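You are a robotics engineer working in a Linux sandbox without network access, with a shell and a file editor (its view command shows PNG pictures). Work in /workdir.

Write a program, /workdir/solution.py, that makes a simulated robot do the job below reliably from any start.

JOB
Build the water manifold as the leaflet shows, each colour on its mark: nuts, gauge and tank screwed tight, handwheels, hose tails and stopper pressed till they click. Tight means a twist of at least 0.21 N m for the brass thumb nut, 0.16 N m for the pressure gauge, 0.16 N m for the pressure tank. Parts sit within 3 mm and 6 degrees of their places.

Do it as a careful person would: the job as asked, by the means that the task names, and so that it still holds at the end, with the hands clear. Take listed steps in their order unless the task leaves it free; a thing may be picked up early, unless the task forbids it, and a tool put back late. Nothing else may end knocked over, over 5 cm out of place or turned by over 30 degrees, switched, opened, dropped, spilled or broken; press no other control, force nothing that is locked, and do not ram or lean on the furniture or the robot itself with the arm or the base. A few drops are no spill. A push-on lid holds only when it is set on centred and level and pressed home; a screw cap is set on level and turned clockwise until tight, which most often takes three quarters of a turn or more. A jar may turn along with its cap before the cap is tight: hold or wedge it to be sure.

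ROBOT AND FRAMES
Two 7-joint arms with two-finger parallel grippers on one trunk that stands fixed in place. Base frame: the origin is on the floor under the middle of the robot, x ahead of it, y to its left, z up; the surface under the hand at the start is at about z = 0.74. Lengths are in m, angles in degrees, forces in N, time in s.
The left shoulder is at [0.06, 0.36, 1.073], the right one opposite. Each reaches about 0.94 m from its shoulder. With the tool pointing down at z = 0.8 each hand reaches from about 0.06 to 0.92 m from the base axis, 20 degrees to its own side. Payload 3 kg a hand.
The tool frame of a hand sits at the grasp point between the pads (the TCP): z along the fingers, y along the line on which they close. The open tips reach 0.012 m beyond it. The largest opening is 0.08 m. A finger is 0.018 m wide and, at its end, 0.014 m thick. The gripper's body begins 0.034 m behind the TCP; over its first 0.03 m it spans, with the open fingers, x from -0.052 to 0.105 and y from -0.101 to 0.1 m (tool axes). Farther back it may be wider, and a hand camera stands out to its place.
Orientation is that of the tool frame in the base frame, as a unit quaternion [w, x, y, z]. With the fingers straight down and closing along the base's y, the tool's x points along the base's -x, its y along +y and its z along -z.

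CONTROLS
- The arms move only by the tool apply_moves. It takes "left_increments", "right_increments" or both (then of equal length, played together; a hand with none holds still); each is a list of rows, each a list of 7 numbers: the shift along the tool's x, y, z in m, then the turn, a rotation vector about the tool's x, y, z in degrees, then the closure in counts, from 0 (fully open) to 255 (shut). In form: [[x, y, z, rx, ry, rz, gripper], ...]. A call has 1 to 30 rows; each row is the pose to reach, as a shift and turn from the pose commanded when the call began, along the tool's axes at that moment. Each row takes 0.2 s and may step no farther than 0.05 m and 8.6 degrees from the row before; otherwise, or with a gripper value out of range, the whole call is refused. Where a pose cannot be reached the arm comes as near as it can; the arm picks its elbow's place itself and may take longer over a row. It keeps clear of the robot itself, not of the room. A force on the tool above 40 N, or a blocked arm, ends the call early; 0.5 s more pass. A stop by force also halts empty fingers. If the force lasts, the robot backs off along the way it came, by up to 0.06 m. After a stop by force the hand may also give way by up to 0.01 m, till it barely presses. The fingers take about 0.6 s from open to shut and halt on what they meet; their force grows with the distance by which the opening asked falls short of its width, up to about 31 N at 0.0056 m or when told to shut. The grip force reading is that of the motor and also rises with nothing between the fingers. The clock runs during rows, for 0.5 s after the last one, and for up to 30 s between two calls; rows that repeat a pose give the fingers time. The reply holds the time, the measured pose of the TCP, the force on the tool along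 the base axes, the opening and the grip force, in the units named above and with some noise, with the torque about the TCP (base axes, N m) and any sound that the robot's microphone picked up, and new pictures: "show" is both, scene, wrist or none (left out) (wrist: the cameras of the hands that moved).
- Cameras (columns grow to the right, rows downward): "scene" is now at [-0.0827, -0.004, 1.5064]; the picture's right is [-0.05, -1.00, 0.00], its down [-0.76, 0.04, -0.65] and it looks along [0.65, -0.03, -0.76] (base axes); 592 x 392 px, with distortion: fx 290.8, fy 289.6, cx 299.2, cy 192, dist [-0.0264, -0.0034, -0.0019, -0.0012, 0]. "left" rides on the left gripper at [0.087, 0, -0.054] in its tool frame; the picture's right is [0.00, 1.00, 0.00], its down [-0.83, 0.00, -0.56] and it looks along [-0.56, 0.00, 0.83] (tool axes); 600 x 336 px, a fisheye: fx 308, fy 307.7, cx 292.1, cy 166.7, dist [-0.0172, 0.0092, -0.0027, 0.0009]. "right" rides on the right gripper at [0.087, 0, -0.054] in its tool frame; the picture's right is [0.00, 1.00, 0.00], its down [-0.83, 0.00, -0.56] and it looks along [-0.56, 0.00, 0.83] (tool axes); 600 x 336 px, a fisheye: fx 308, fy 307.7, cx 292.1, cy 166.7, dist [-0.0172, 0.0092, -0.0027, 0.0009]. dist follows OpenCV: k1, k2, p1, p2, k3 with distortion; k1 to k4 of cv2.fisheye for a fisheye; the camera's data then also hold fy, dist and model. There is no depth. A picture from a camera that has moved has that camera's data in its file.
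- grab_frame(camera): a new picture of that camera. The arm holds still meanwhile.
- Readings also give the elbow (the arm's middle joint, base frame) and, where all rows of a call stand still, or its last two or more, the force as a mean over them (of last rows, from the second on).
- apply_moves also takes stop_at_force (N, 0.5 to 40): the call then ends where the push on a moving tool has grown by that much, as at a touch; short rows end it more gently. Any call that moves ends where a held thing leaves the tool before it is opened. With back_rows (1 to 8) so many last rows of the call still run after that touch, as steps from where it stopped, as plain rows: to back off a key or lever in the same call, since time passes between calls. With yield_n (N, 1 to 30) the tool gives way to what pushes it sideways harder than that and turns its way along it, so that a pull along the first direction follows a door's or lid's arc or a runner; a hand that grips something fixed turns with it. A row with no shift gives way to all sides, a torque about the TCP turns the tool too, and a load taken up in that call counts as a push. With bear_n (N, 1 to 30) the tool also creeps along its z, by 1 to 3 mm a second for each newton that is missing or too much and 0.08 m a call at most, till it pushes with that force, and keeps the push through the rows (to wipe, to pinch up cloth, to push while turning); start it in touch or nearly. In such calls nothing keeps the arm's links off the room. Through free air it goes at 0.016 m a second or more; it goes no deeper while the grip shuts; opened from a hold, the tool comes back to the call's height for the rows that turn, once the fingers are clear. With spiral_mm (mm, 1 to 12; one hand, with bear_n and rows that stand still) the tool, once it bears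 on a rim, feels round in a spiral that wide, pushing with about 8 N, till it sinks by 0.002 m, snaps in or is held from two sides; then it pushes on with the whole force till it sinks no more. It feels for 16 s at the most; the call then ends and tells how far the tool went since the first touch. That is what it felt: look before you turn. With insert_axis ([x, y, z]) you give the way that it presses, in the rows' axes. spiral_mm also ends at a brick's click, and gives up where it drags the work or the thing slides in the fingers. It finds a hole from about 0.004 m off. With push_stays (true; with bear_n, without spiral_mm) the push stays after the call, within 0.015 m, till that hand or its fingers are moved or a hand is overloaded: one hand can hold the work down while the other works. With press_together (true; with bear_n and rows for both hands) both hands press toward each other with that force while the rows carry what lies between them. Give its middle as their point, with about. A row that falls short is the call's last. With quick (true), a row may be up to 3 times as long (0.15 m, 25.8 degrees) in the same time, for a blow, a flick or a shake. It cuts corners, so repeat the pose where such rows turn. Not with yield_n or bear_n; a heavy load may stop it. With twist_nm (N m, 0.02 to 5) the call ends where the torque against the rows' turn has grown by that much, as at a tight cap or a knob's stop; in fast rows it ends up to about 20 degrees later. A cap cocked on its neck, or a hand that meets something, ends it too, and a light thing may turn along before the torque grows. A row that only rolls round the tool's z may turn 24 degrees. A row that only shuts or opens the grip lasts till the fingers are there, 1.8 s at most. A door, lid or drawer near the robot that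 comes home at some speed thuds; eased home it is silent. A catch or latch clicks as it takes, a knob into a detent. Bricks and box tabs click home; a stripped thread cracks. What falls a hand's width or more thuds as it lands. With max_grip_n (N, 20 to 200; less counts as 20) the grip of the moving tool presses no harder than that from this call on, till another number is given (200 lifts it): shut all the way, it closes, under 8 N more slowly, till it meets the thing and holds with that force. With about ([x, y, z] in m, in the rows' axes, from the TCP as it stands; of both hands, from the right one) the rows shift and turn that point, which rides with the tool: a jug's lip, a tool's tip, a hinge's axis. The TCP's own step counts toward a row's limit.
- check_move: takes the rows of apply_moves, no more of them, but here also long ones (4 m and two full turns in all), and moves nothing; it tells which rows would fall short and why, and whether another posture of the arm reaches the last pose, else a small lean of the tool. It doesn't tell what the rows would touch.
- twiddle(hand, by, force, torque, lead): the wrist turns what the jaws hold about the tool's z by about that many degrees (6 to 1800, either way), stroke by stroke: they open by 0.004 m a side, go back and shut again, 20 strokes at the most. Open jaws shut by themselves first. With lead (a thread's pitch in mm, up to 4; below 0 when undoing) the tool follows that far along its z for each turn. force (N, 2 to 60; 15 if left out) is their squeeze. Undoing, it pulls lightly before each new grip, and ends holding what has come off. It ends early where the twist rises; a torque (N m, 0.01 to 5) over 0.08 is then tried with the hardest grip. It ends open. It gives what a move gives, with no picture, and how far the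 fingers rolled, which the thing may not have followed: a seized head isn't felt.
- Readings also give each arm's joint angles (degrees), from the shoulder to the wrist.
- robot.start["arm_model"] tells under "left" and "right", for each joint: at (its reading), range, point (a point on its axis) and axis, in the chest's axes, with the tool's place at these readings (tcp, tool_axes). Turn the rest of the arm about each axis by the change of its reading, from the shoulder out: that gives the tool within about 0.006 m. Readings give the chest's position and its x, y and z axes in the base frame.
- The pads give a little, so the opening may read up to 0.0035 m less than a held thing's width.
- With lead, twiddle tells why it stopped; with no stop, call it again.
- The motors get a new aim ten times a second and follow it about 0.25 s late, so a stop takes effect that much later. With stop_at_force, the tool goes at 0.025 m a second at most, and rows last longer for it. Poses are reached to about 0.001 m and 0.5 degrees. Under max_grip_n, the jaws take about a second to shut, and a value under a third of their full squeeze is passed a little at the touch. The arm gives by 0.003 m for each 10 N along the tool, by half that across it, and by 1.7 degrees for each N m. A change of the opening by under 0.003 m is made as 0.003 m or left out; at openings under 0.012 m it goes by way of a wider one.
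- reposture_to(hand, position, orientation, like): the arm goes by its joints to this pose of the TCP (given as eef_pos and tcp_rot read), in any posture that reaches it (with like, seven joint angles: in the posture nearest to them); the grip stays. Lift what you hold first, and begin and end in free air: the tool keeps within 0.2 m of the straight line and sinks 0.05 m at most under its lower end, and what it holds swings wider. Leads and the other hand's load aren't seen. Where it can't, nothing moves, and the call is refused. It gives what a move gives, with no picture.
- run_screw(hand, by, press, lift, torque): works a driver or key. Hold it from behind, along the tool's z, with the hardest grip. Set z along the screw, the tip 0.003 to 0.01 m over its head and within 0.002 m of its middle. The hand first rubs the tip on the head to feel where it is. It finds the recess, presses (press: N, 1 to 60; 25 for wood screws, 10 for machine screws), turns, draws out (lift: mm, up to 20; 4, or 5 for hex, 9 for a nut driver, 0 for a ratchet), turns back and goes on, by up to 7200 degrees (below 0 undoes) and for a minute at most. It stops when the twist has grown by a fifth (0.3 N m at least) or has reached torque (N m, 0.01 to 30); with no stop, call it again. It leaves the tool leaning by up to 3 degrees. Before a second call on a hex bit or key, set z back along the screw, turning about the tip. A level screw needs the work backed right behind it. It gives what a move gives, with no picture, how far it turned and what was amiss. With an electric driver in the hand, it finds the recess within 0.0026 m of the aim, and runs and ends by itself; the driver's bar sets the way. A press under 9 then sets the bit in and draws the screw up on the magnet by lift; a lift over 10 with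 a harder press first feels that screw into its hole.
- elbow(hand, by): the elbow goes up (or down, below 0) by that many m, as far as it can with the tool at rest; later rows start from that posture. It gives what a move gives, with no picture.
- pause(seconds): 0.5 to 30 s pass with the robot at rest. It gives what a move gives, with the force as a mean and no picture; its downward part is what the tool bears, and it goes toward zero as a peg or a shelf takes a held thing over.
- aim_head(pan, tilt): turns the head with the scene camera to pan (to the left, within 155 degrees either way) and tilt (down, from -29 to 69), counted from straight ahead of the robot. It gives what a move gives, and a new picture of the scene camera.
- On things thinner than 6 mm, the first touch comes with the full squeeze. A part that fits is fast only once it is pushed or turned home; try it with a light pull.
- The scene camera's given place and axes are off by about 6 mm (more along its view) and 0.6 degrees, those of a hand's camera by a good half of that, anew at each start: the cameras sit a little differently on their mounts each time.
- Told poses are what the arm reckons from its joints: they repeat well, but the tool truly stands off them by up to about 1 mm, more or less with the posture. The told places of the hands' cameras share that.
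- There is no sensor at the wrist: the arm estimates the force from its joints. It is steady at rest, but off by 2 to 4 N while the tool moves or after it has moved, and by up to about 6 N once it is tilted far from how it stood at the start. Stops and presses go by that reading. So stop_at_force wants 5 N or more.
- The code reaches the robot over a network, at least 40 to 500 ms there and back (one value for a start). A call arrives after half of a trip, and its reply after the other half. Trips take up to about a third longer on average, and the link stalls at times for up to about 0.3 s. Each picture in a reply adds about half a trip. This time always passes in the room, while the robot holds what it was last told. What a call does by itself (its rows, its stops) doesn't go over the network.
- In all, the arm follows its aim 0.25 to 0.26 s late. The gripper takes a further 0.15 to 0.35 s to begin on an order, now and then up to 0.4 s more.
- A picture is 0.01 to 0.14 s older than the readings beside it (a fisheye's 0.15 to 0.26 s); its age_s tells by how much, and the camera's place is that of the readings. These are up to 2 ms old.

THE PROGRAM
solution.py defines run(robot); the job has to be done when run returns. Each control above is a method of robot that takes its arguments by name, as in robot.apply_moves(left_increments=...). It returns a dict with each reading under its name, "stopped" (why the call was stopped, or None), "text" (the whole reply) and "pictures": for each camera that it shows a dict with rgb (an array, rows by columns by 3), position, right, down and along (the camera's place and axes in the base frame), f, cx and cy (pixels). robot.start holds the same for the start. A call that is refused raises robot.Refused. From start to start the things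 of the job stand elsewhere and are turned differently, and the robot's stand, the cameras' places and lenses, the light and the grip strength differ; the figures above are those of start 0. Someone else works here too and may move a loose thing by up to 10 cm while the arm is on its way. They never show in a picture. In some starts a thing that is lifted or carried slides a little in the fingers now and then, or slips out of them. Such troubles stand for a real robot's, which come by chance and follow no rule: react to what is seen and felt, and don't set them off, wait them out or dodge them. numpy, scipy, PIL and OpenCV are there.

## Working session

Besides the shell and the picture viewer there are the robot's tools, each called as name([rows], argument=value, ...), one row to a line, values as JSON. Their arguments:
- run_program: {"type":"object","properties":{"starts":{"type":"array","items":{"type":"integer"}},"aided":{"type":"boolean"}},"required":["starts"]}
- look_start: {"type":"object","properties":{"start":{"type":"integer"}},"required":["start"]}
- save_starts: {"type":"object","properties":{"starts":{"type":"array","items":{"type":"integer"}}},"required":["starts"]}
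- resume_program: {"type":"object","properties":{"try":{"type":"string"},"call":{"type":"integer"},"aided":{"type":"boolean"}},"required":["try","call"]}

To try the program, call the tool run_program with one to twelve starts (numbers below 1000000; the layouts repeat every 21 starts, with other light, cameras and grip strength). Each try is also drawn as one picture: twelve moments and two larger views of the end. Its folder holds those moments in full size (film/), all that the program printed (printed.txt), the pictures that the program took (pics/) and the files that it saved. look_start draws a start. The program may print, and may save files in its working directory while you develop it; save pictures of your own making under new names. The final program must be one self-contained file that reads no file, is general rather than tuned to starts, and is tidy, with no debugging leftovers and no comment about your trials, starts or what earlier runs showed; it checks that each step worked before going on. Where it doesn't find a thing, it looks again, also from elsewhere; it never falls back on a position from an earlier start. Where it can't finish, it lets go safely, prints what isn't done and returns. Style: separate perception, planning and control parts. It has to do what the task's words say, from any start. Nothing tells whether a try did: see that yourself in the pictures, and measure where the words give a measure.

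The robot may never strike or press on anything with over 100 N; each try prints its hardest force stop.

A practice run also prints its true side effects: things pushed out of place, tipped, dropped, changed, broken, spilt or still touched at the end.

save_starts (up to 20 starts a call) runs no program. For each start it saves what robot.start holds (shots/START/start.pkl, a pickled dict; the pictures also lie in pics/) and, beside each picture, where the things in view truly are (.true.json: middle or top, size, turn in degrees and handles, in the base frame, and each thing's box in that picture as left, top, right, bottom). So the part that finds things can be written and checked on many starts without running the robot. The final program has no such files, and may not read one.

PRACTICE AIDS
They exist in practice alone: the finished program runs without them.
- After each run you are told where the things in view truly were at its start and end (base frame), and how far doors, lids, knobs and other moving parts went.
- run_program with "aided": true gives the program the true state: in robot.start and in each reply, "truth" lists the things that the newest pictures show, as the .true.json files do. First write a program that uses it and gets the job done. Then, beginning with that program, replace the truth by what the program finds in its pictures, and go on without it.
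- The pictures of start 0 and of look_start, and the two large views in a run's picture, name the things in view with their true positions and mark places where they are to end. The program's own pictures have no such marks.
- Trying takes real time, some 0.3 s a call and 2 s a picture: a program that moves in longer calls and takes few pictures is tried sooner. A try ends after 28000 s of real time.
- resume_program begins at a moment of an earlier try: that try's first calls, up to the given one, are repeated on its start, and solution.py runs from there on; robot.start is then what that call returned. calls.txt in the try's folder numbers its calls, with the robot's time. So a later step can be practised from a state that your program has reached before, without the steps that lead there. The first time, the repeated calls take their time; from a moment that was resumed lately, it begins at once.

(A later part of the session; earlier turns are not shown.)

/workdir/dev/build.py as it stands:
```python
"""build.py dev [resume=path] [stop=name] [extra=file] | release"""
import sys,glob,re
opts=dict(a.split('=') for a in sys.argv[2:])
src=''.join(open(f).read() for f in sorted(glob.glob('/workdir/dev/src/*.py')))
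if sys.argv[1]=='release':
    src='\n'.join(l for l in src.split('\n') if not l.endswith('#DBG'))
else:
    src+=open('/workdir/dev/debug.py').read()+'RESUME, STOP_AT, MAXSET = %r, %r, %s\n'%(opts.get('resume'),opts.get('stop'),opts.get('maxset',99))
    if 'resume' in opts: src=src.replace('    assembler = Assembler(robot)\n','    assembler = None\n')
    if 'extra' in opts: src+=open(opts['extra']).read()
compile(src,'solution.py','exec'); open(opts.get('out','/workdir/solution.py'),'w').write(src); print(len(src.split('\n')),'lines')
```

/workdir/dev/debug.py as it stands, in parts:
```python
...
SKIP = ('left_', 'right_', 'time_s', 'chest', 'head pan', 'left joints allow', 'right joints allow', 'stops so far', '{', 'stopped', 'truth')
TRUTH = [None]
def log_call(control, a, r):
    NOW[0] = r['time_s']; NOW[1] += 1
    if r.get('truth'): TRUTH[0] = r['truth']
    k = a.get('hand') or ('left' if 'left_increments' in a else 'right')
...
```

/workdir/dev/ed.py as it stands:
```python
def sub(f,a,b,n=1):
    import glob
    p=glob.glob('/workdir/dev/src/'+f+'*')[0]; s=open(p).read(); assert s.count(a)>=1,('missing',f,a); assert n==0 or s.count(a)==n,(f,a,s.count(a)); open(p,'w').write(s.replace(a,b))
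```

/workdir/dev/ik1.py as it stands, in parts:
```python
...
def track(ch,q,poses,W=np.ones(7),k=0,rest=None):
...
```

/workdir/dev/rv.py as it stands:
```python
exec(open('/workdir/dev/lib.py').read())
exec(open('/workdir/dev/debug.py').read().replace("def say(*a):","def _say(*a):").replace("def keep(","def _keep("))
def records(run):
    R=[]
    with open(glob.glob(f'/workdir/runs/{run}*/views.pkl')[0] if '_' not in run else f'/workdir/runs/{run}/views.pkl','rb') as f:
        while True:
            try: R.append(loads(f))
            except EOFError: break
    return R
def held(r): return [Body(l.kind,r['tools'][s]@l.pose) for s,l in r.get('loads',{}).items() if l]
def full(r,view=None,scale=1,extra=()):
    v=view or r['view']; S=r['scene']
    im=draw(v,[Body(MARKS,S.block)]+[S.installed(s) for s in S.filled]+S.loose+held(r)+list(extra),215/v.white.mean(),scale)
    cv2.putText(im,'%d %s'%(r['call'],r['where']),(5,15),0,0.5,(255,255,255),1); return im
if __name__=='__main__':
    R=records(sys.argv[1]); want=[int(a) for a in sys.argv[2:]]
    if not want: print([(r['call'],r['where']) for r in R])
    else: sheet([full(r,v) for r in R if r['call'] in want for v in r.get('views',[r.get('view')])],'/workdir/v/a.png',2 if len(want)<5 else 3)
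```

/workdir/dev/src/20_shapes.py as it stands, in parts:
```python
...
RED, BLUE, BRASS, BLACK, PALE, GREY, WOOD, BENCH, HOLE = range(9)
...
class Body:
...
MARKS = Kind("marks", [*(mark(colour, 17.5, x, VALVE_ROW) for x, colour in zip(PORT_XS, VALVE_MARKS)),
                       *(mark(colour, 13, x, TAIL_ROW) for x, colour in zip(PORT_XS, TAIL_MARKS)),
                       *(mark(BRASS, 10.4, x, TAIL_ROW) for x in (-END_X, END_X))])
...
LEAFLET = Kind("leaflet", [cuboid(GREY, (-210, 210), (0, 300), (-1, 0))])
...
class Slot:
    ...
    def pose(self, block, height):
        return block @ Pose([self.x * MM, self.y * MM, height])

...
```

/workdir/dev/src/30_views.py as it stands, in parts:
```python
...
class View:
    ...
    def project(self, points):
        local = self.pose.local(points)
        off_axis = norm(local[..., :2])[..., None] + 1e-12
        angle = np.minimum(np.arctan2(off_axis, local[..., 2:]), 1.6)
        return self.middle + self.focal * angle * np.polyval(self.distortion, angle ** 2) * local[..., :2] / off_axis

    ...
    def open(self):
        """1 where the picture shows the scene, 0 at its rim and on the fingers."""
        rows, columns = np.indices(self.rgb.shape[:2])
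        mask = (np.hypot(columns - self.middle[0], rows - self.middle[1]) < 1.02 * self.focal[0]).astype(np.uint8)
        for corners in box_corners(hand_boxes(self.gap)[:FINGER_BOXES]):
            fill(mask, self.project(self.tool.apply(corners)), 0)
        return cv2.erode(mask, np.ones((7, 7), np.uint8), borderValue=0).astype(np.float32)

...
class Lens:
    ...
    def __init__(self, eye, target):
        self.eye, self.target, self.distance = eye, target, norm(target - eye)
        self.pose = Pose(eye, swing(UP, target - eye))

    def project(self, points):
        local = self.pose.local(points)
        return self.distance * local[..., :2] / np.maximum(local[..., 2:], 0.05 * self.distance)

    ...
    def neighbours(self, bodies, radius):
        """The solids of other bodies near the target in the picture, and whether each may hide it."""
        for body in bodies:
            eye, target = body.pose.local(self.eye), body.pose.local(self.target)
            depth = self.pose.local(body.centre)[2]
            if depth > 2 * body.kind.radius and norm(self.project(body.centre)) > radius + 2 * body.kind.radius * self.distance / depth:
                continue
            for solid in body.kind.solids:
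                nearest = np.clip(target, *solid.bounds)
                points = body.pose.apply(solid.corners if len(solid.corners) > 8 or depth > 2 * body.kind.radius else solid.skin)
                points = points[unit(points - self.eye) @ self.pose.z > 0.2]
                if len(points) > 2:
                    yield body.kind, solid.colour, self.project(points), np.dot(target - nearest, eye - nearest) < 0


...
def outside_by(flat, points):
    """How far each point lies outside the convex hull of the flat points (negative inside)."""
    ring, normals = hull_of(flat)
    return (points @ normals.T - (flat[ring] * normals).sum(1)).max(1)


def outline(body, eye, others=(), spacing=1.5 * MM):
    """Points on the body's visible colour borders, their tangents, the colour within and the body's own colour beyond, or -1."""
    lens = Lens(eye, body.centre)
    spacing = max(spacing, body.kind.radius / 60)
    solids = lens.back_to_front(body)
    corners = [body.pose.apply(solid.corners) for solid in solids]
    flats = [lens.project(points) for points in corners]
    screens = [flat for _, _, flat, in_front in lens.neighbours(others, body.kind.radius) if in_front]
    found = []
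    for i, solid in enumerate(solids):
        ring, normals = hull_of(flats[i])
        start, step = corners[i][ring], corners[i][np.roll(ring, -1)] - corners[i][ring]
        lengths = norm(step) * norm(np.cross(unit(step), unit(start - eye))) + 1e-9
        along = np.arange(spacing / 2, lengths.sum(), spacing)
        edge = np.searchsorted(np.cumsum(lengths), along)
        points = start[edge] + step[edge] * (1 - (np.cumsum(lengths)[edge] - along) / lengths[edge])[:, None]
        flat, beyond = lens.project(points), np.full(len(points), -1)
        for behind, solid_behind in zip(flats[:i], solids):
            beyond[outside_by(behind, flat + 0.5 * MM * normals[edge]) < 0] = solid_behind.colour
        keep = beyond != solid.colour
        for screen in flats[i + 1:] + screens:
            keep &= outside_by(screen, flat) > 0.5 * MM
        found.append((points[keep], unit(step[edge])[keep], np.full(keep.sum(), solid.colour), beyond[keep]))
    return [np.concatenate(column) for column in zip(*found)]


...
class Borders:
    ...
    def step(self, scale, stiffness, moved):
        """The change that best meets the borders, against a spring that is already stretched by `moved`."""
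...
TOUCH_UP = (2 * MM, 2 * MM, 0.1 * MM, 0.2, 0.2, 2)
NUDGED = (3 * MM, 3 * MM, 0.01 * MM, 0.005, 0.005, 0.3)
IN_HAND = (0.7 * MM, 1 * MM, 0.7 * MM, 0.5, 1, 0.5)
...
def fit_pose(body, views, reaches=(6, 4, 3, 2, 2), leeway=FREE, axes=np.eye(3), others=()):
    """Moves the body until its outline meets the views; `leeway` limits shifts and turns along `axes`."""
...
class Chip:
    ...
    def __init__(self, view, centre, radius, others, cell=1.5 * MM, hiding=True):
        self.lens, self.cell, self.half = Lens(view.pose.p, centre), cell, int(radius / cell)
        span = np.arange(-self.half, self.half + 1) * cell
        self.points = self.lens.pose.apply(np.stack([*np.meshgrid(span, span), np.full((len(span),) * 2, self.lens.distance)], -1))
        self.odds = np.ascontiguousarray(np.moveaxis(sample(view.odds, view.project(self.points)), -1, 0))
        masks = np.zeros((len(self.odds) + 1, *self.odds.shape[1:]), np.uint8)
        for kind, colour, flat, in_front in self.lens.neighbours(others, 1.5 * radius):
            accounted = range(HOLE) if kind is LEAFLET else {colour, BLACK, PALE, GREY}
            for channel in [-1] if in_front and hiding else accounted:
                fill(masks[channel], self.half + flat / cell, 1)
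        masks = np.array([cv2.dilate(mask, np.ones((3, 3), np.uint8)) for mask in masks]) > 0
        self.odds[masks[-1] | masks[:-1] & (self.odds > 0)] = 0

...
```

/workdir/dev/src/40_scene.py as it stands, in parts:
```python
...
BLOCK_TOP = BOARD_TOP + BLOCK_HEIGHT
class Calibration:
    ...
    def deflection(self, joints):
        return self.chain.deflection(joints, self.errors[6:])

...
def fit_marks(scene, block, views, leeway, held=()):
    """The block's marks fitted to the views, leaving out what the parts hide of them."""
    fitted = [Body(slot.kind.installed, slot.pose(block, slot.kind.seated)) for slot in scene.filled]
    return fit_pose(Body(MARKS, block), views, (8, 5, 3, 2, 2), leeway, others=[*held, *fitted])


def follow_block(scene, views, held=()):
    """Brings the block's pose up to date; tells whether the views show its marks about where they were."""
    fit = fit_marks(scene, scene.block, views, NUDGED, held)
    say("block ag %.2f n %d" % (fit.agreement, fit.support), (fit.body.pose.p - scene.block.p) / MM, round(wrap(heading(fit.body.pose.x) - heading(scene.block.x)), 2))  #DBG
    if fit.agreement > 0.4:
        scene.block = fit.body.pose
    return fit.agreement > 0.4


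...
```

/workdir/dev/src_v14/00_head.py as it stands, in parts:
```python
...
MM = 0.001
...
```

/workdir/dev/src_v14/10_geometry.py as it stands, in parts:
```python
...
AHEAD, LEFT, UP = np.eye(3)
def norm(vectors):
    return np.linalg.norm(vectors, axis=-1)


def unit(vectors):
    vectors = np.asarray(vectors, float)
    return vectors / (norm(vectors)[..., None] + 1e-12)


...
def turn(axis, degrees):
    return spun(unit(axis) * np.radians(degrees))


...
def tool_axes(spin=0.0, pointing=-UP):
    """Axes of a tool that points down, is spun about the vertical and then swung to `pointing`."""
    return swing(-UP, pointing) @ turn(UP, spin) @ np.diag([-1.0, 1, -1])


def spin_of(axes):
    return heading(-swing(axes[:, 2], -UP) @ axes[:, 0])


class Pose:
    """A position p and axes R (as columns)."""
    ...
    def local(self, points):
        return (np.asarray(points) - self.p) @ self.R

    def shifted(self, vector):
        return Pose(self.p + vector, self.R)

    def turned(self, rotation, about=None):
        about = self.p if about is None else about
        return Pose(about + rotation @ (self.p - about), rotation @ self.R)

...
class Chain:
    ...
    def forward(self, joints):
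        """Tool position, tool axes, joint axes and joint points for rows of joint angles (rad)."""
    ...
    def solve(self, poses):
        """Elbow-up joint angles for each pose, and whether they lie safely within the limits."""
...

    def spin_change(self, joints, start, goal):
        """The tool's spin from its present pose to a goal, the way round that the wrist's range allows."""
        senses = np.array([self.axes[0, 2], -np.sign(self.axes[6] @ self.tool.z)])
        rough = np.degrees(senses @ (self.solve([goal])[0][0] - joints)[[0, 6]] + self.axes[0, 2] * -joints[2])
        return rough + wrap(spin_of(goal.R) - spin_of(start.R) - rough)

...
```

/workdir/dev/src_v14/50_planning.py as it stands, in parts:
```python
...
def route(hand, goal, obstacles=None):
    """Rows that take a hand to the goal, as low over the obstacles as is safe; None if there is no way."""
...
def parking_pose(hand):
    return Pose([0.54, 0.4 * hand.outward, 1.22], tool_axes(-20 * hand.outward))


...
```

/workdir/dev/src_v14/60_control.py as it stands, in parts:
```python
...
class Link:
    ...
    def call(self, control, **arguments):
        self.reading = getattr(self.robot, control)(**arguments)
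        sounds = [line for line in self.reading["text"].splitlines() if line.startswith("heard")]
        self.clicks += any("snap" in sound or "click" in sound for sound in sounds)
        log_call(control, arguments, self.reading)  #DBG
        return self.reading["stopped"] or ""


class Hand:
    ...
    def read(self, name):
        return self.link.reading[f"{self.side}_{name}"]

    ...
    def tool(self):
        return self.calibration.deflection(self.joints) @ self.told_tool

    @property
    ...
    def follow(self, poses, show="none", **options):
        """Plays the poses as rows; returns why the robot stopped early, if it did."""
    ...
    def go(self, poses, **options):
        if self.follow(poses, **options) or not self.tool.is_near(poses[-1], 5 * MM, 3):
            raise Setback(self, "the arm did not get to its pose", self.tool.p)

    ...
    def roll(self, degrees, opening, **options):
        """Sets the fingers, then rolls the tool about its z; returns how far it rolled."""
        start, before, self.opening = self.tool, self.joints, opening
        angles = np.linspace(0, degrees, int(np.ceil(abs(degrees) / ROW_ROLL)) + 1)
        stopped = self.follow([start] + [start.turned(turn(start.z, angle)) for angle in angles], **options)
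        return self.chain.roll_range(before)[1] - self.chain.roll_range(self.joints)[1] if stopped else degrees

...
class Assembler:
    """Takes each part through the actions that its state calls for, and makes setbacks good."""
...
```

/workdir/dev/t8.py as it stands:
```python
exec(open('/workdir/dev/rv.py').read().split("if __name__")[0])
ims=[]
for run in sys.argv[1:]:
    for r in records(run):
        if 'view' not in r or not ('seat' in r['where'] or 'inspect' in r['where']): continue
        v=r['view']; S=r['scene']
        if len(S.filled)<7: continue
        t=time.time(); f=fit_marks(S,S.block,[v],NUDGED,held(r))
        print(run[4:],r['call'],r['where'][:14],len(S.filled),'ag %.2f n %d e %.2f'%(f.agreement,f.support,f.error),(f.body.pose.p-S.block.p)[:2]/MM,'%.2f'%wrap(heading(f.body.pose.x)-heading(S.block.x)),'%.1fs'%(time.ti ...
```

View /workdir/v/a.png

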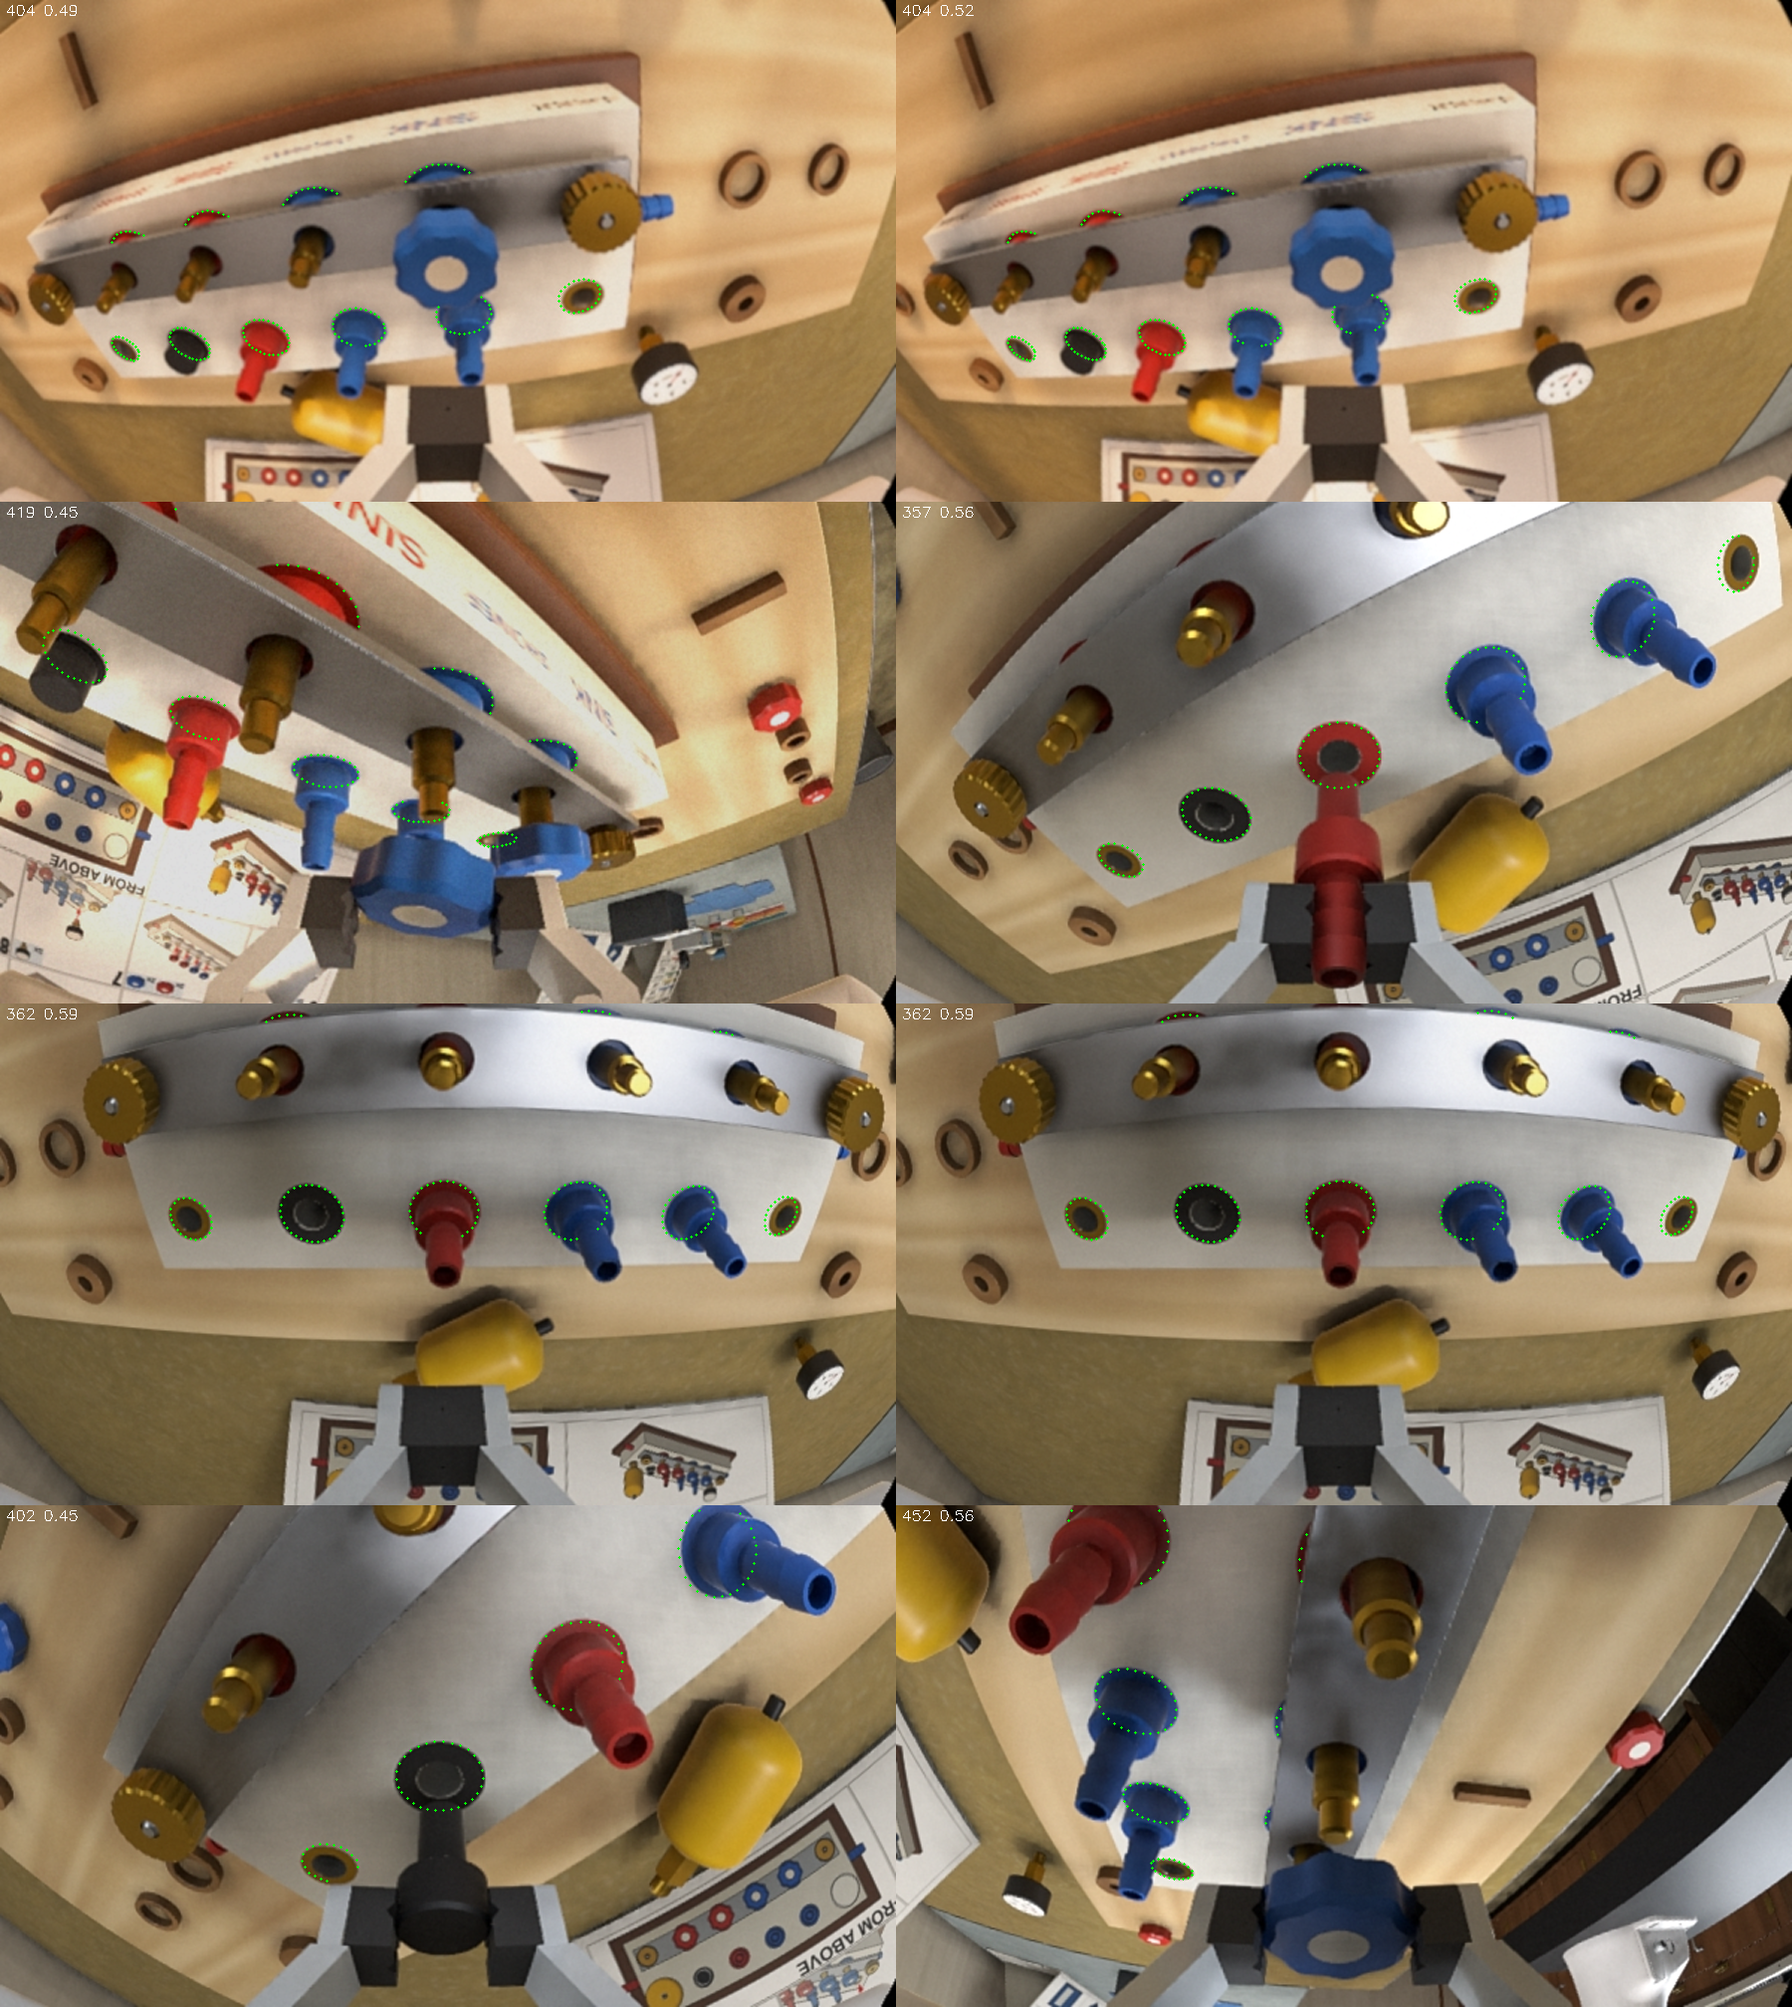

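```bash
cd /workdir; export OMP_NUM_THREADS=1; cat > /tmp/e5.py <<'EOF'
exec(open('/workdir/dev/ed.py').read())
sub('30','''        """The solids of other bodies near the target in the picture, and whether each may hide it."""
        for body in bodies:
            eye, target = body.pose.local(self.eye), body.pose.local(self.target)
            depth''','''        """The solids of other bodies near the target in the picture, each with its body and its picture."""
        for body in bodies:
            depth''')
sub('30','''                nearest = np.clip(target, *solid.bounds)
                points = body''','''                points = body''')
sub('30','''                    yield body.kind, solid.colour, self.project(points), np.dot(target - nearest, eye - nearest) < 0
''','''                    yield body, solid, self.project(points)

    def may_hide(self, body, solid, points):
        """Whether the solid lies nearer to the eye than each of the points."""
        eye, points = body.pose.local(self.eye), body.pose.local(points)
        nearest = np.clip(points, *solid.bounds)
        return ((points - nearest) * (eye - nearest)).sum(-1) < 0
''')
sub('30','''    screens = [flat for _, _, flat, in_front in lens.neighbours(others, body.kind.radius) if in_front]
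''','')
sub('30','''        for screen in flats[i + 1:] + screens:
            keep &= outside_by(screen, flat) > 0.5 * MM
        found.append((points[keep], unit(step[edge])[keep], np.full(keep.sum(), solid.colour), beyond[keep]))
    return [np.concatenate(column) for column in zip(*found)]
''','''        for screen in flats[i + 1:]:
            keep &= outside_by(screen, flat) > 0.5 * MM
        found.append((points[keep], unit(step[edge])[keep], np.full(keep.sum(), solid.colour), beyond[keep]))
    columns = [np.concatenate(column) for column in zip(*found)]
    points, flat, keep = columns[0], lens.project(columns[0]), np.ones(len(columns[0]), bool)
    for other, solid, screen in lens.neighbours(others, body.kind.radius):
        if (behind := lens.may_hide(other, solid, points)).any():
            keep &= ~behind | (outside_by(screen, flat) > 0.5 * MM)
    return [column[keep] for column in columns]
''')
sub('30','''        for kind, colour, flat, in_front in self.lens.neighbours(others, 1.5 * radius):
            accounted = range(HOLE) if kind is LEAFLET else {colour, BLACK, PALE, GREY}
            for channel in [-1] if in_front and hiding else accounted:
''','''        for body, solid, flat in self.lens.neighbours(others, 1.5 * radius):
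            accounted = range(HOLE) if body.kind is LEAFLET else {solid.colour, BLACK, PALE, GREY}
            for channel in [-1] if hiding and self.lens.may_hide(body, solid, centre) else accounted:
''')
sub('30','self.eye, self.target, self.distance = eye, target, norm(target - eye)','self.eye, self.distance = eye, norm(target - eye)')
sub('30','NUDGED = (3 * MM, 3 * MM, 0.01 * MM, 0.005, 0.005, 0.3)','NUDGED = (3 * MM, 3 * MM, 0.5 * MM, 0.005, 0.005, 0.5)')
sub('40','''    fitted = [Body(slot.kind.installed, slot.pose(block, slot.kind.seated)) for slot in scene.filled]
    return fit_pose(Body(MARKS, block), views, (8, 5, 3, 2, 2), leeway, others=[*held, *fitted])
''','''    marks = Body(MARKS, block.shifted((BLOCK_TOP - block.p[2]) * UP))
    others = [*held, *(Body(slot.kind.installed, slot.pose(marks.pose, slot.kind.seated)) for slot in scene.filled)]
    fit = fit_pose(marks, views, (8, 5, 3, 2, 2), leeway, others=others)
    if fit.agreement < 0.75:
        fit = min(fit, fit_pose(marks, views, (24, 16, 10, 6, 4, 2, 2), leeway, others=others), key=lambda fit: fit.error)
    return fit
''')
sub('40','''    if fit.agreement > 0.4:
        scene.block = fit.body.pose
    return fit.agreement > 0.4
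''','''    if found := fit.agreement > 0.5 and fit.support > 15:
        scene.block = fit.body.pose
    return found
''')
EOF
python3 /tmp/e5.py; sed -i 's/(f.body.pose.p-S.block.p)\[:2\]/(f.body.pose.p-S.block.p)/; s/len(S.filled)<7/len(S.filled)<0/; s/f.error),(f.body/f.error),v.side[0],(f.body/' dev/t8.py; python3 dev/t8.py 014_start4 014_start10 014_start1 | awk '{printf "%-95s%s", $0, (NR%2?"":"\n")}'
```

```text
start4 57 seat/hover 0 ag 1.00 n 191 e 0.14 r [-0.09  0.59 -0.44] -0.04 0.2s                   start4 63 finish/inspect 1 ag 1.00 n 256 e 0.14 r [ 0.35 -0.06 -0.63] 0.02 0.1s                
start4 83 seat/hover 1 ag 0.93 n 240 e 0.27 l [ 0.2  -0.59  0.01] 0.01 0.1s                    start4 89 finish/inspect 2 ag 0.96 n 257 e 0.21 l [-0.02 -0.05 -0.14] -0.01 0.1s               
start4 99 seat/hover 2 ag 0.99 n 240 e 0.20 l [-0.22  0.02  0.34] 0.03 0.1s                    start4 104 finish/inspect 3 ag 0.99 n 239 e 0.17 l [-0.02 -0.01 -0.1 ] -0.01 0.1s              
start4 113 seat/hover 3 ag 0.99 n 223 e 0.19 l [-0.38  0.63  0.01] -0.02 0.1s                  start4 119 finish/inspect 4 ag 0.99 n 241 e 0.15 l [ 0.14 -0.1   0.44] -0.01 0.1s              
start4 131 seat/hover 4 ag 1.00 n 76 e 0.11 r [-0.45  1.2  -0.34] -0.13 0.1s                   start4 132 seat/line_up 4 ag 1.00 n 73 e 0.13 r [ 0.29 -0.05 -0.66] -0.06 0.1s                 
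start4 133 seat/line_up 4 ag 1.00 n 74 e 0.12 r [ 0.6   0.64 -0.52] 0.02 0.1s                  start4 134 seat/line_up 4 ag 1.00 n 74 e 0.13 r [ 0.1   0.26 -0.44] 0.03 0.1s                  
start4 140 finish/inspect 5 ag 0.95 n 111 e 0.20 r [ 0.28  0.34 -0.6 ] 0.04 0.1s               start4 151 seat/hover 5 ag 1.00 n 61 e 0.14 l [ 0.94 -1.06 -0.3 ] -0.01 0.1s                   
start4 157 finish/inspect 6 ag 1.00 n 52 e 0.15 l [ 0.22 -0.33 -0.43] 0.01 0.1s                start4 190 finish/inspect 6 ag 0.86 n 146 e 0.26 l [ 0.03 -0.42 -0.46] 0.03 0.1s               
start4 201 seat/hover 6 ag 0.85 n 127 e 0.24 r [-0.26  1.67 -0.43] -0.08 0.1s                  start4 207 finish/inspect 7 ag 1.00 n 55 e 0.16 r [ 0.29  0.42 -0.51] -0.03 0.1s               
start4 237 finish/inspect 7 ag 0.99 n 148 e 0.14 r [ 0.56  0.21 -0.73] -0.02 0.1s              start4 257 seat/hover 7 ag 0.99 n 126 e 0.17 l [ 0.77 -1.28  0.22] 0.07 0.1s                   
start4 263 finish/inspect 8 ag 1.00 n 118 e 0.15 l [ 0.04 -0.   -0.1 ] 0.00 0.1s               start4 274 finish/inspect 8 ag 0.91 n 86 e 0.28 l [-0.02  0.04 -0.06] -0.04 0.1s               
start4 298 seat/hover 8 ag 0.95 n 149 e 0.23 l [-0.24  0.44  0.12] -0.04 0.1s                  start4 304 finish/inspect 9 ag 0.97 n 151 e 0.22 l [ 0.   -0.01  0.01] -0.00 0.1s              
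start4 315 finish/inspect 9 ag 0.96 n 108 e 0.20 l [-0.   -0.01 -0.  ] 0.01 0.1s               start4 338 seat/hover 9 ag 0.97 n 113 e 0.20 r [ 0.64  1.1  -0.07] 0.10 0.1s                   
start4 344 finish/inspect 10 ag 1.00 n 145 e 0.19 r [ 0.13 -0.03 -0.42] -0.01 0.1s             start4 370 seat/hover 10 ag 0.96 n 67 e 0.20 r [ 0.62  0.25 -0.18] 0.16 0.1s                   
start4 371 seat/line_up 10 ag 0.98 n 63 e 0.17 r [-0.01  0.19 -0.39] 0.07 0.1s                 start4 376 finish/inspect 11 ag 1.00 n 108 e 0.17 r [ 0.11  0.05 -0.39] -0.03 0.1s             
start4 390 seat/hover 11 ag 0.91 n 62 e 0.30 r [-0.75 -0.28 -0.42] 0.25 0.1s                   start4 404 finish/inspect 12 ag 0.78 n 121 e 0.39 l [-1.12  0.95  2.05] -0.09 0.1s             
start4 419 seat/hover 12 ag 0.76 n 78 e 0.47 r [-0.97  3.66  0.75] 0.77 0.1s                   start4 420 seat/line_up 12 ag 0.84 n 81 e 0.24 r [-1.11 -0.09 -0.52] -0.75 0.2s                
start4 424 advance/seat 12 ag 0.87 n 76 e 0.22 r [ 0.56  0.38 -0.32] -0.06 0.2s                start4 429 finish/inspect 13 ag 0.88 n 81 e 0.32 r [ 0.07  0.26 -0.44] -0.04 0.2s              
start4 444 seat/hover 13 ag 0.88 n 83 e 0.26 l [ 0.74 -0.24  0.21] 0.10 0.2s                   start10 57 seat/hover 0 ag 0.99 n 169 e 0.15 r [ 0.03 -0.19 -0.51] -0.00 0.1s                  
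start10 62 finish/inspect 1 ag 1.00 n 224 e 0.14 r [ 0.29  0.03 -0.56] 0.03 0.1s               start10 83 seat/hover 1 ag 0.96 n 241 e 0.23 l [ 0.41  0.27 -0.14] -0.07 0.1s                  
start10 88 finish/inspect 2 ag 0.97 n 255 e 0.18 l [-0.04 -0.06 -0.18] -0.01 0.1s              start10 97 seat/hover 2 ag 1.00 n 241 e 0.17 l [ 0.04 -0.13 -0.14] 0.03 0.1s                   
start10 102 finish/inspect 3 ag 1.00 n 237 e 0.15 l [-0.15 -0.06 -0.58] -0.01 0.1s             start10 123 seat/hover 3 ag 0.91 n 201 e 0.25 r [ 0.07 -0.03 -0.27] 0.01 0.1s                  
start10 128 finish/inspect 4 ag 0.91 n 209 e 0.22 r [-0.05  0.18 -0.31] 0.02 0.1s              start10 137 seat/hover 4 ag 1.00 n 70 e 0.10 r [-0.59  0.09 -0.21] -0.05 0.1s                  
start10 138 seat/line_up 4 ag 1.00 n 70 e 0.10 r [ 0.61 -0.06 -0.1 ] -0.02 0.1s                start10 144 finish/inspect 5 ag 0.94 n 110 e 0.21 r [ 0.24  0.32 -0.53] 0.02 0.1s              
start10 155 seat/hover 5 ag 0.98 n 111 e 0.13 l [-0.45  0.01  0.44] -0.01 0.1s                 start10 161 finish/inspect 6 ag 1.00 n 46 e 0.17 l [ 0.07 -0.03 -0.02] 0.03 0.1s               
start10 191 finish/inspect 6 ag 0.97 n 142 e 0.15 l [-0.06  0.03  0.11] 0.05 0.2s              start10 202 seat/hover 6 ag 0.80 n 101 e 0.28 r [-0.8  -0.41  0.15] 0.09 0.1s                  
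start10 207 finish/inspect 7 ag 1.00 n 43 e 0.14 r [ 0.08  0.06 -0.06] -0.02 0.1s              start10 237 finish/inspect 7 ag 0.87 n 160 e 0.25 r [-0.12  0.42 -0.57] 0.02 0.2s              
start10 257 seat/hover 7 ag 0.98 n 136 e 0.18 l [-0.12 -0.26 -0.03] -0.03 0.2s                 start10 263 finish/inspect 8 ag 0.96 n 134 e 0.19 l [ 0.01 -0.01 -0.02] 0.00 0.2s              
start10 274 finish/inspect 8 ag 0.90 n 158 e 0.23 l [ 0.04 -0.02 -0.09] -0.00 0.2s             start10 312 seat/hover 8 ag 0.92 n 162 e 0.25 l [ 0.97 -0.1   0.03] -0.03 0.2s                 
start10 313 seat/line_up 8 ag 0.91 n 155 e 0.25 l [-0.09 -0.12 -0.08] 0.02 0.2s                start10 318 advance/seat 8 ag 0.91 n 153 e 0.25 l [-0.11  0.05 -0.06] -0.02 0.2s               
start10 323 finish/inspect 9 ag 0.95 n 183 e 0.21 l [-0.01 -0.   -0.01] -0.00 0.2s             start10 334 finish/inspect 9 ag 0.94 n 153 e 0.21 l [-0.1   0.04  0.2 ] 0.01 0.2s              
start10 357 seat/hover 9 ag 0.98 n 132 e 0.25 r [0.27 1.49 1.88] 0.04 0.2s                     start10 362 finish/inspect 10 ag 0.89 n 131 e 0.34 r [-0.97  0.38  1.88] -0.05 0.2s            
start10 402 seat/hover 10 ag 0.91 n 71 e 0.32 r [-1.09  0.21  1.63] 0.16 0.2s                  start10 413 seat/hover 10 ag 0.85 n 68 e 0.31 r [-0.19 -0.11 -0.08] 0.00 0.2s                  
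start10 418 finish/inspect 11 ag 0.82 n 91 e 0.34 r [-0.07 -0.07  0.15] 0.00 0.2s              start10 432 seat/hover 11 ag 0.79 n 89 e 0.31 r [-0.79  0.26  0.16] -0.04 0.2s                 
start10 438 finish/inspect 12 ag 0.83 n 113 e 0.28 r [-0.05  0.04  0.1 ] 0.01 0.2s             start10 452 seat/hover 12 ag 0.76 n 50 e 0.39 r [ 0.46 -0.19 -0.08] -0.20 0.2s                 
start10 453 seat/line_up 12 ag 0.72 n 51 e 0.37 r [-0.08 -0.26  0.16] -0.07 0.3s               start10 458 advance/seat 12 ag 0.76 n 58 e 0.36 r [0.06 0.09 0.08] -0.03 0.2s                  
start10 462 seat/line_up 12 ag 0.74 n 53 e 0.38 r [0.07 0.24 0.16] -0.01 0.3s                  start10 466 advance/seat 12 ag 0.74 n 54 e 0.36 r [-0.22 -0.36  0.13] 0.01 0.4s                
start10 471 finish/inspect 13 ag 0.91 n 77 e 0.23 r [-0.02 -0.02 -0.07] 0.03 0.2s              start10 484 seat/hover 13 ag 0.90 n 87 e 0.24 r [-0.92  0.49  0.27] 0.08 0.2s                  
start10 489 advance/seat 13 ag 0.94 n 50 e 0.14 r [-0.34 -0.25  0.11] -0.01 0.2s               start10 494 finish/inspect 14 ag 0.97 n 116 e 0.16 r [ 0.   -0.   -0.08] -0.01 0.2s            
start10 510 seat/hover 14 ag 0.96 n 55 e 0.13 l [-0.31 -0.22 -0.1 ] 0.02 0.2s                  start10 516 finish/inspect 15 ag 0.97 n 113 e 0.17 l [-0.07  0.    0.07] -0.01 0.2s            
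start1 57 seat/hover 0 ag 0.99 n 167 e 0.13 r [-0.57 -0.3  -0.08] -0.02 0.1s                   start1 62 finish/inspect 1 ag 1.00 n 192 e 0.14 r [ 0.04  0.01 -0.1 ] 0.01 0.1s                
start1 71 seat/hover 1 ag 1.00 n 198 e 0.14 r [ 0.23 -0.29  0.14] -0.04 0.1s                   start1 77 finish/inspect 2 ag 0.98 n 247 e 0.15 r [ 0.01  0.   -0.03] 0.00 0.1s                
start1 89 seat/hover 2 ag 0.95 n 159 e 0.18 l [ 0.82  0.54 -0.41] 0.06 0.1s                    start1 93 advance/seat 2 ag 0.99 n 145 e 0.16 l [ 0.4  -0.42 -0.37] -0.04 0.1s                 
start1 97 seat/line_up 2 ag 0.97 n 156 e 0.15 l [ 0.25  0.23 -0.32] -0.02 0.1s                 start1 98 seat/line_up 2 ag 0.96 n 154 e 0.18 l [-0.15  0.42 -0.37] -0.01 0.1s                 
start1 103 finish/inspect 3 ag 1.00 n 219 e 0.13 l [ 0.14 -0.11 -0.35] -0.00 0.1s              start1 112 seat/hover 3 ag 0.96 n 149 e 0.15 l [ 0.38  0.1  -0.59] 0.02 0.1s                   
start1 116 advance/seat 3 ag 0.97 n 143 e 0.17 l [ 0.4  -0.29 -0.45] -0.02 0.1s                start1 120 seat/line_up 3 ag 0.97 n 148 e 0.17 l [ 0.22  0.   -0.23] 0.01 0.1s                 
start1 125 advance/seat 3 ag 0.99 n 146 e 0.16 l [ 0.33  0.11 -0.35] -0.03 0.1s                start1 129 seat/line_up 3 ag 0.99 n 149 e 0.14 l [-0.38  0.12 -0.28] 0.02 0.1s                 
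start1 130 seat/line_up 3 ag 0.94 n 140 e 0.19 l [ 0.16 -0.07 -0.46] 0.00 0.1s                 start1 135 finish/inspect 4 ag 1.00 n 172 e 0.14 l [ 0.07 -0.02 -0.19] -0.01 0.1s              
start1 145 seat/hover 4 ag 0.95 n 73 e 0.16 l [ 0.06 -0.15  0.11] -0.03 0.1s                   start1 150 advance/seat 4 ag 0.98 n 64 e 0.13 l [-0.07 -0.11 -0.02] 0.05 0.1s                  
start1 154 seat/line_up 4 ag 0.95 n 73 e 0.16 l [-0.19 -0.06 -0.13] -0.08 0.1s                 start1 155 seat/line_up 4 ag 0.96 n 75 e 0.14 l [ 0.1  -0.14 -0.02] -0.01 0.1s                 
start1 159 advance/seat 4 ag 0.97 n 66 e 0.15 l [ 0.46 -0.04 -0.09] 0.06 0.1s                  start1 163 seat/line_up 4 ag 0.95 n 73 e 0.15 l [-0.3   0.31  0.06] -0.01 0.1s                 
start1 167 advance/seat 4 ag 0.99 n 66 e 0.14 l [ 0.21 -0.18 -0.13] 0.01 0.1s                  start1 172 finish/inspect 5 ag 0.90 n 112 e 0.25 l [ 0.14 -0.2  -0.33] -0.02 0.1s              
start1 181 seat/hover 5 ag 1.00 n 53 e 0.08 l [-0.94 -0.16  0.03] -0.03 0.1s                   start1 186 advance/seat 5 ag 1.00 n 38 e 0.12 l [ 0.23 -0.08  0.01] -0.01 0.1s                 
start1 191 finish/inspect 6 ag 1.00 n 47 e 0.15 l [ 0.09 -0.11 -0.13] 0.02 0.1s                start1 219 finish/inspect 6 ag 0.86 n 116 e 0.24 l [ 0.01 -0.01 -0.03] -0.01 0.1s              
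start1 231 seat/hover 6 ag 1.00 n 38 e 0.15 r [ 0.44 -0.31  0.11] -0.03 0.1s                   start1 237 finish/inspect 7 ag 1.00 n 46 e 0.11 r [0.18 0.03 0.03] -0.10 0.1s                  
start1 265 finish/inspect 7 ag 0.85 n 147 e 0.26 r [-0.   -0.01  0.01] 0.00 0.1s               start1 286 seat/hover 7 ag 1.00 n 98 e 0.19 l [-0.38  0.16 -0.29] -0.06 0.2s                   
start1 291 finish/inspect 8 ag 1.00 n 93 e 0.20 l [ 0.07  0.02 -0.15] 0.02 0.2s                start1 302 finish/inspect 8 ag 0.97 n 141 e 0.19 l [ 0.14 -0.07 -0.3 ] 0.00 0.2s               
start1 343 seat/hover 8 ag 0.97 n 62 e 0.13 l [-1.65 -1.87  0.13] 0.03 0.2s                    start1 347 advance/seat 8 ag 0.75 n 49 e 0.32 l [-0.24  0.36  0.11] -0.06 0.2s                 
start1 352 finish/inspect 9 ag 0.76 n 102 e 0.35 l [ 0.05 -0.1  -0.19] -0.02 0.2s              
```

```bash
cd /workdir; export OMP_NUM_THREADS=1; cat > /tmp/e6.py <<'EOF'
exec(open('/workdir/dev/ed.py').read())
sub('10','''    def spin_change(self''','''    def track(self, joints, poses):
        """The joint angles along the poses as the arm takes them, which is with the least motion of its joints."""
        path = []
        for pose in poses:
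            for _ in range(3):
                p, R, axes, points = (value[0] for value in self.forward(joints[None]))
                J = np.hstack([np.cross(axes, p - points), axes]).T
                miss = np.r_[pose.p - p, Rotation.from_matrix(pose.R @ R.T).as_rotvec()]
                joints = joints + J.T @ np.linalg.solve(J @ J.T + 1e-5 * np.eye(6), miss)
            path.append(joints)
        return np.array(path)

    def spin_change(self''')
sub('60','''        return self.calibration.deflection(self.joints) @ self.told_tool
''','''        return self.calibration.deflection(self.joints) @ self.told_tool @ self.calibration.fingers
''')
EOF
python3 /tmp/e6.py; cat > dev/x1.py <<'EOF'
def run(robot):
    A=Assembler(robot); L,R=A.hands
    def rep(h,goal,like=None):
        t=A.link.reading['time_s']; q0=np.degrees(h.joints)
        like=np.degrees(h.chain.solve([goal])[0][0]) if like is None else like
        try:
            s=A.link.call('reposture_to',hand=h.side,position=goal.p.tolist(),orientation=np.roll(Rotation.from_matrix(goal.R).as_quat(),1).tolist(),like=list(map(float,like)))
            P=h.chain.forward(np.linspace(np.radians(q0),h.joints,11))[0]
            print('%.1fs'%(A.link.reading['time_s']-t),s,q0,'->',np.degrees(h.joints),'like',like,(h.tool.p-goal.p)*1000,'zmin',P[:,2].min().round(3), [l[:200] for l in A.link.reading['text'].split('\n') if not l.startswith(SKIP)])
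        except robot.Refused as e: print('REFUSED',q0,like,e)
    L.go(route(L,parking_pose(L)))
    g=Pose([0.45,0,0.98],tool_axes(90,unit([0,1,-1])))
    R.go(route(R,g)); print(np.degrees(R.joints))
    rep(R,parking_pose(R))
    g=Pose([0.45,-0.1,1.0],tool_axes(90)); rep(R,g)
    q=np.degrees(R.joints); rep(R,g,q+[-130,-2*q[1],130,0,0,0,0]); rep(R,g)
    g=Pose([0.6,-0.1,0.95],tool_axes(0)); rep(R,g)
    q=np.degrees(R.joints); rep(R,g,q+[-60,0,70,0,0,0,0]); rep(R,g)
    rep(R,Pose([0.5,0.0,1.0],tool_axes(170)))
    for kw in (dict(about=[0.002,0.001,0]),dict(yield_n=4),dict(bear_n=3,twist_nm=0.3),dict(bear_n=3,yield_n=4)):
        try:
            t=A.link.reading['time_s']; s=R.follow([R.tool.turned(turn(R.tool.z,a)) for a in (20,40,60)],**kw); print(kw,s,A.link.reading['time_s']-t,R.tool.p,spin_of(R.tool.R))
        except robot.Refused as e: print(kw,'REFUSED',e)
EOF
python3 dev/build.py dev extra=dev/x1.py
```

```text
2146 lines
```

run_program(starts=[1], aided=true)

```text
start 1: the program ran to its end; ended at 35 s after 14 calls; force stops 0; side effects: none; picture: runs/015_start1/film.png
truly, at the start (base frame, m): manifold block middle [0.578, 0.023, 0.789], turned -90.0 degrees; valve cartridge middle [0.363, -0.196, 0.77], turned -96.0 degrees; valve cartridge middle [0.567, -0.272, 0.779], turned -57.0 degrees; valve cartridge middle [0.503, 0.426, 0.779], turned 45.0 degrees; valve cartridge middle [0.578, 0.416, 0.779], turned 19.0 degrees; keeper plate middle [0.448, 0.022, 0.759], turned -90.0 degrees; valve handwheel middle [0.417, -0.164, 0.756], turned -165.0 degrees; hose tail middle [0.403, -0.261, 0.759], turned -32.0 degrees; valve handwheel middle [0.501, -0.352, 0.756], turned 128.0 degrees; hose tail middle [0.652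, -0.306, 0.76], turned 77.0 degrees; valve handwheel middle [0.389, 0.147, 0.753], turned -132.0 degrees; hose tail middle [0.402, 0.318, 0.76], turned -95.0 degrees; valve handwheel middle [0.663, 0.434, 0.756], turned 106.0 degrees; blanking stopper middle [0.363, 0.035, 0.749], turned 134.0 degrees; brass thumb nut middle [0.43, 0.416, 0.757], turned -43.0 degrees; brass thumb nut middle [0.561, -0.382, 0.757], turned 104.0 degrees
truly, at the end (base frame, m): manifold block middle [0.578, 0.023, 0.789], turned -90.0 degrees; valve cartridge middle [0.363, -0.196, 0.77], turned -96.0 degrees; valve cartridge middle [0.567, -0.272, 0.779], turned -57.0 degrees; valve cartridge middle [0.503, 0.426, 0.779], turned 45.0 degrees; valve cartridge middle [0.578, 0.416, 0.779], turned 19.0 degrees; keeper plate middle [0.448, 0.022, 0.759], turned -90.0 degrees; valve handwheel middle [0.417, -0.164, 0.756], turned -165.0 degrees; hose tail middle [0.403, -0.261, 0.759], turned -32.0 degrees; valve handwheel middle [0.501, -0.352, 0.756], turned 128.0 degrees; hose tail middle [0.652, -0.306, 0.76], turned 77.0 degrees; valve handwheel middle [0.389, 0.147, 0.753], turned -132.0 degrees; hose tail middle [0.402, 0.318, 0.76], turned -95.0 degrees; valve handwheel middle [0.663, 0.434, 0.756], turned 106.0 degrees; blanking stopper middle [0.363, 0.035, 0.749], turned 134.0 degrees; brass thumb nut middle [0.43, 0.416, 0.757], turned -43.0 degrees; brass thumb nut middle [0.561, -0.382, 0.757], turned 104.0 degrees
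[  49.3   -0.6  -11.4  139.7   76.8   34.7 -116.4]
2.9s  [  49.3   -0.6  -11.4  139.7   76.8   34.7 -116.4] -> [ -2.2 -14.3  -2.4 112.4  -0.4  82.  -24.4] like [ -4.78 -14.31   0.   112.42  -0.    81.89 -24.78] [-0.3 -0.5  0.6] zmin 0.98 []
1.8s  [ -2.2 -14.3  -2.4 112.4  -0.4  82.  -24.4] -> [ 32.5  -8.    1.3 139.   -0.1  49.2 -56.3] like [ 33.69  -8.12   0.   139.23  -0.    48.88 -56.31] [-0.5  0.3 -0.4] zmin 1.0 []
4.7s  [ 32.5  -8.    1.3 139.   -0.1  49.2 -56.3] -> [-93.7  13.2 127.9 139.  -13.7  49.8 -46. ] like [-97.5   8.  131.3 139.   -0.1  49.2 -56.3] [0.4 0.2 0.2] zmin 0.927 []
4.5s  [-93.7  13.2 127.9 139.  -13.7  49.8 -46. ] -> [ 30.   -8.1   3.6 139.2   0.6  49.  -56.8] like [ 33.69  -8.12   0.   139.23  -0.    48.88 -56.31] [0.  0.1 0.5] zmin 0.927 []
2.7s  [ 30.   -8.1   3.6 139.2   0.6  49.  -56.8] -> [ 27.4  16.9  -1.7 115.    0.7  48.2  25.5] like [ 25.71  16.75   0.   115.08   0.    48.16  25.71] [ 0.2  0.5 -0.5] zmin 0.949 []
2.0s  [ 27.4  16.9  -1.7 115.    0.7  48.2  25.5] -> [-17.1  23.5  45.7 114.2 -21.7  51.1  40.2] like [-32.6  16.9  68.3 115.    0.7  48.2  25.5] [ 0.2 -0.5  0. ] zmin 0.93 []
2.1s  [-17.1  23.5  45.7 114.2 -21.7  51.1  40.2] -> [ 25.8  16.8  -0.1 115.    0.   48.4  25.8] like [ 25.71  16.75   0.   115.08   0.    48.16  25.71] [-0.4  0.1  0.2] zmin 0.931 []
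4.5s  [ 25.8  16.8  -0.1 115.    0.   48.4  25.8] -> [  37.1    7.9    2.2  119.5   -0.5   52.7 -130.2] like [  39.29    7.9     0.    119.47   -0.     52.62 -130.71] [-0.2 -0.5 -0.2] zmin 0.95 []
{'about': [0.002, 0.001, 0]}  1.1999999999999993 [0.5 0.  1. ] 109.69692071162287
{'yield_n': 4}  1.3000000000000007 [0.5 0.  1. ] 49.90230325150696
{'bear_n': 3, 'twist_nm': 0.3}  1.2999999999999972 [0.5 0.  1. ] -10.21248344108057
{'bear_n': 3, 'yield_n': 4}  1.3000000000000043 [0.5  0.   0.99] -70.20937377457362
```

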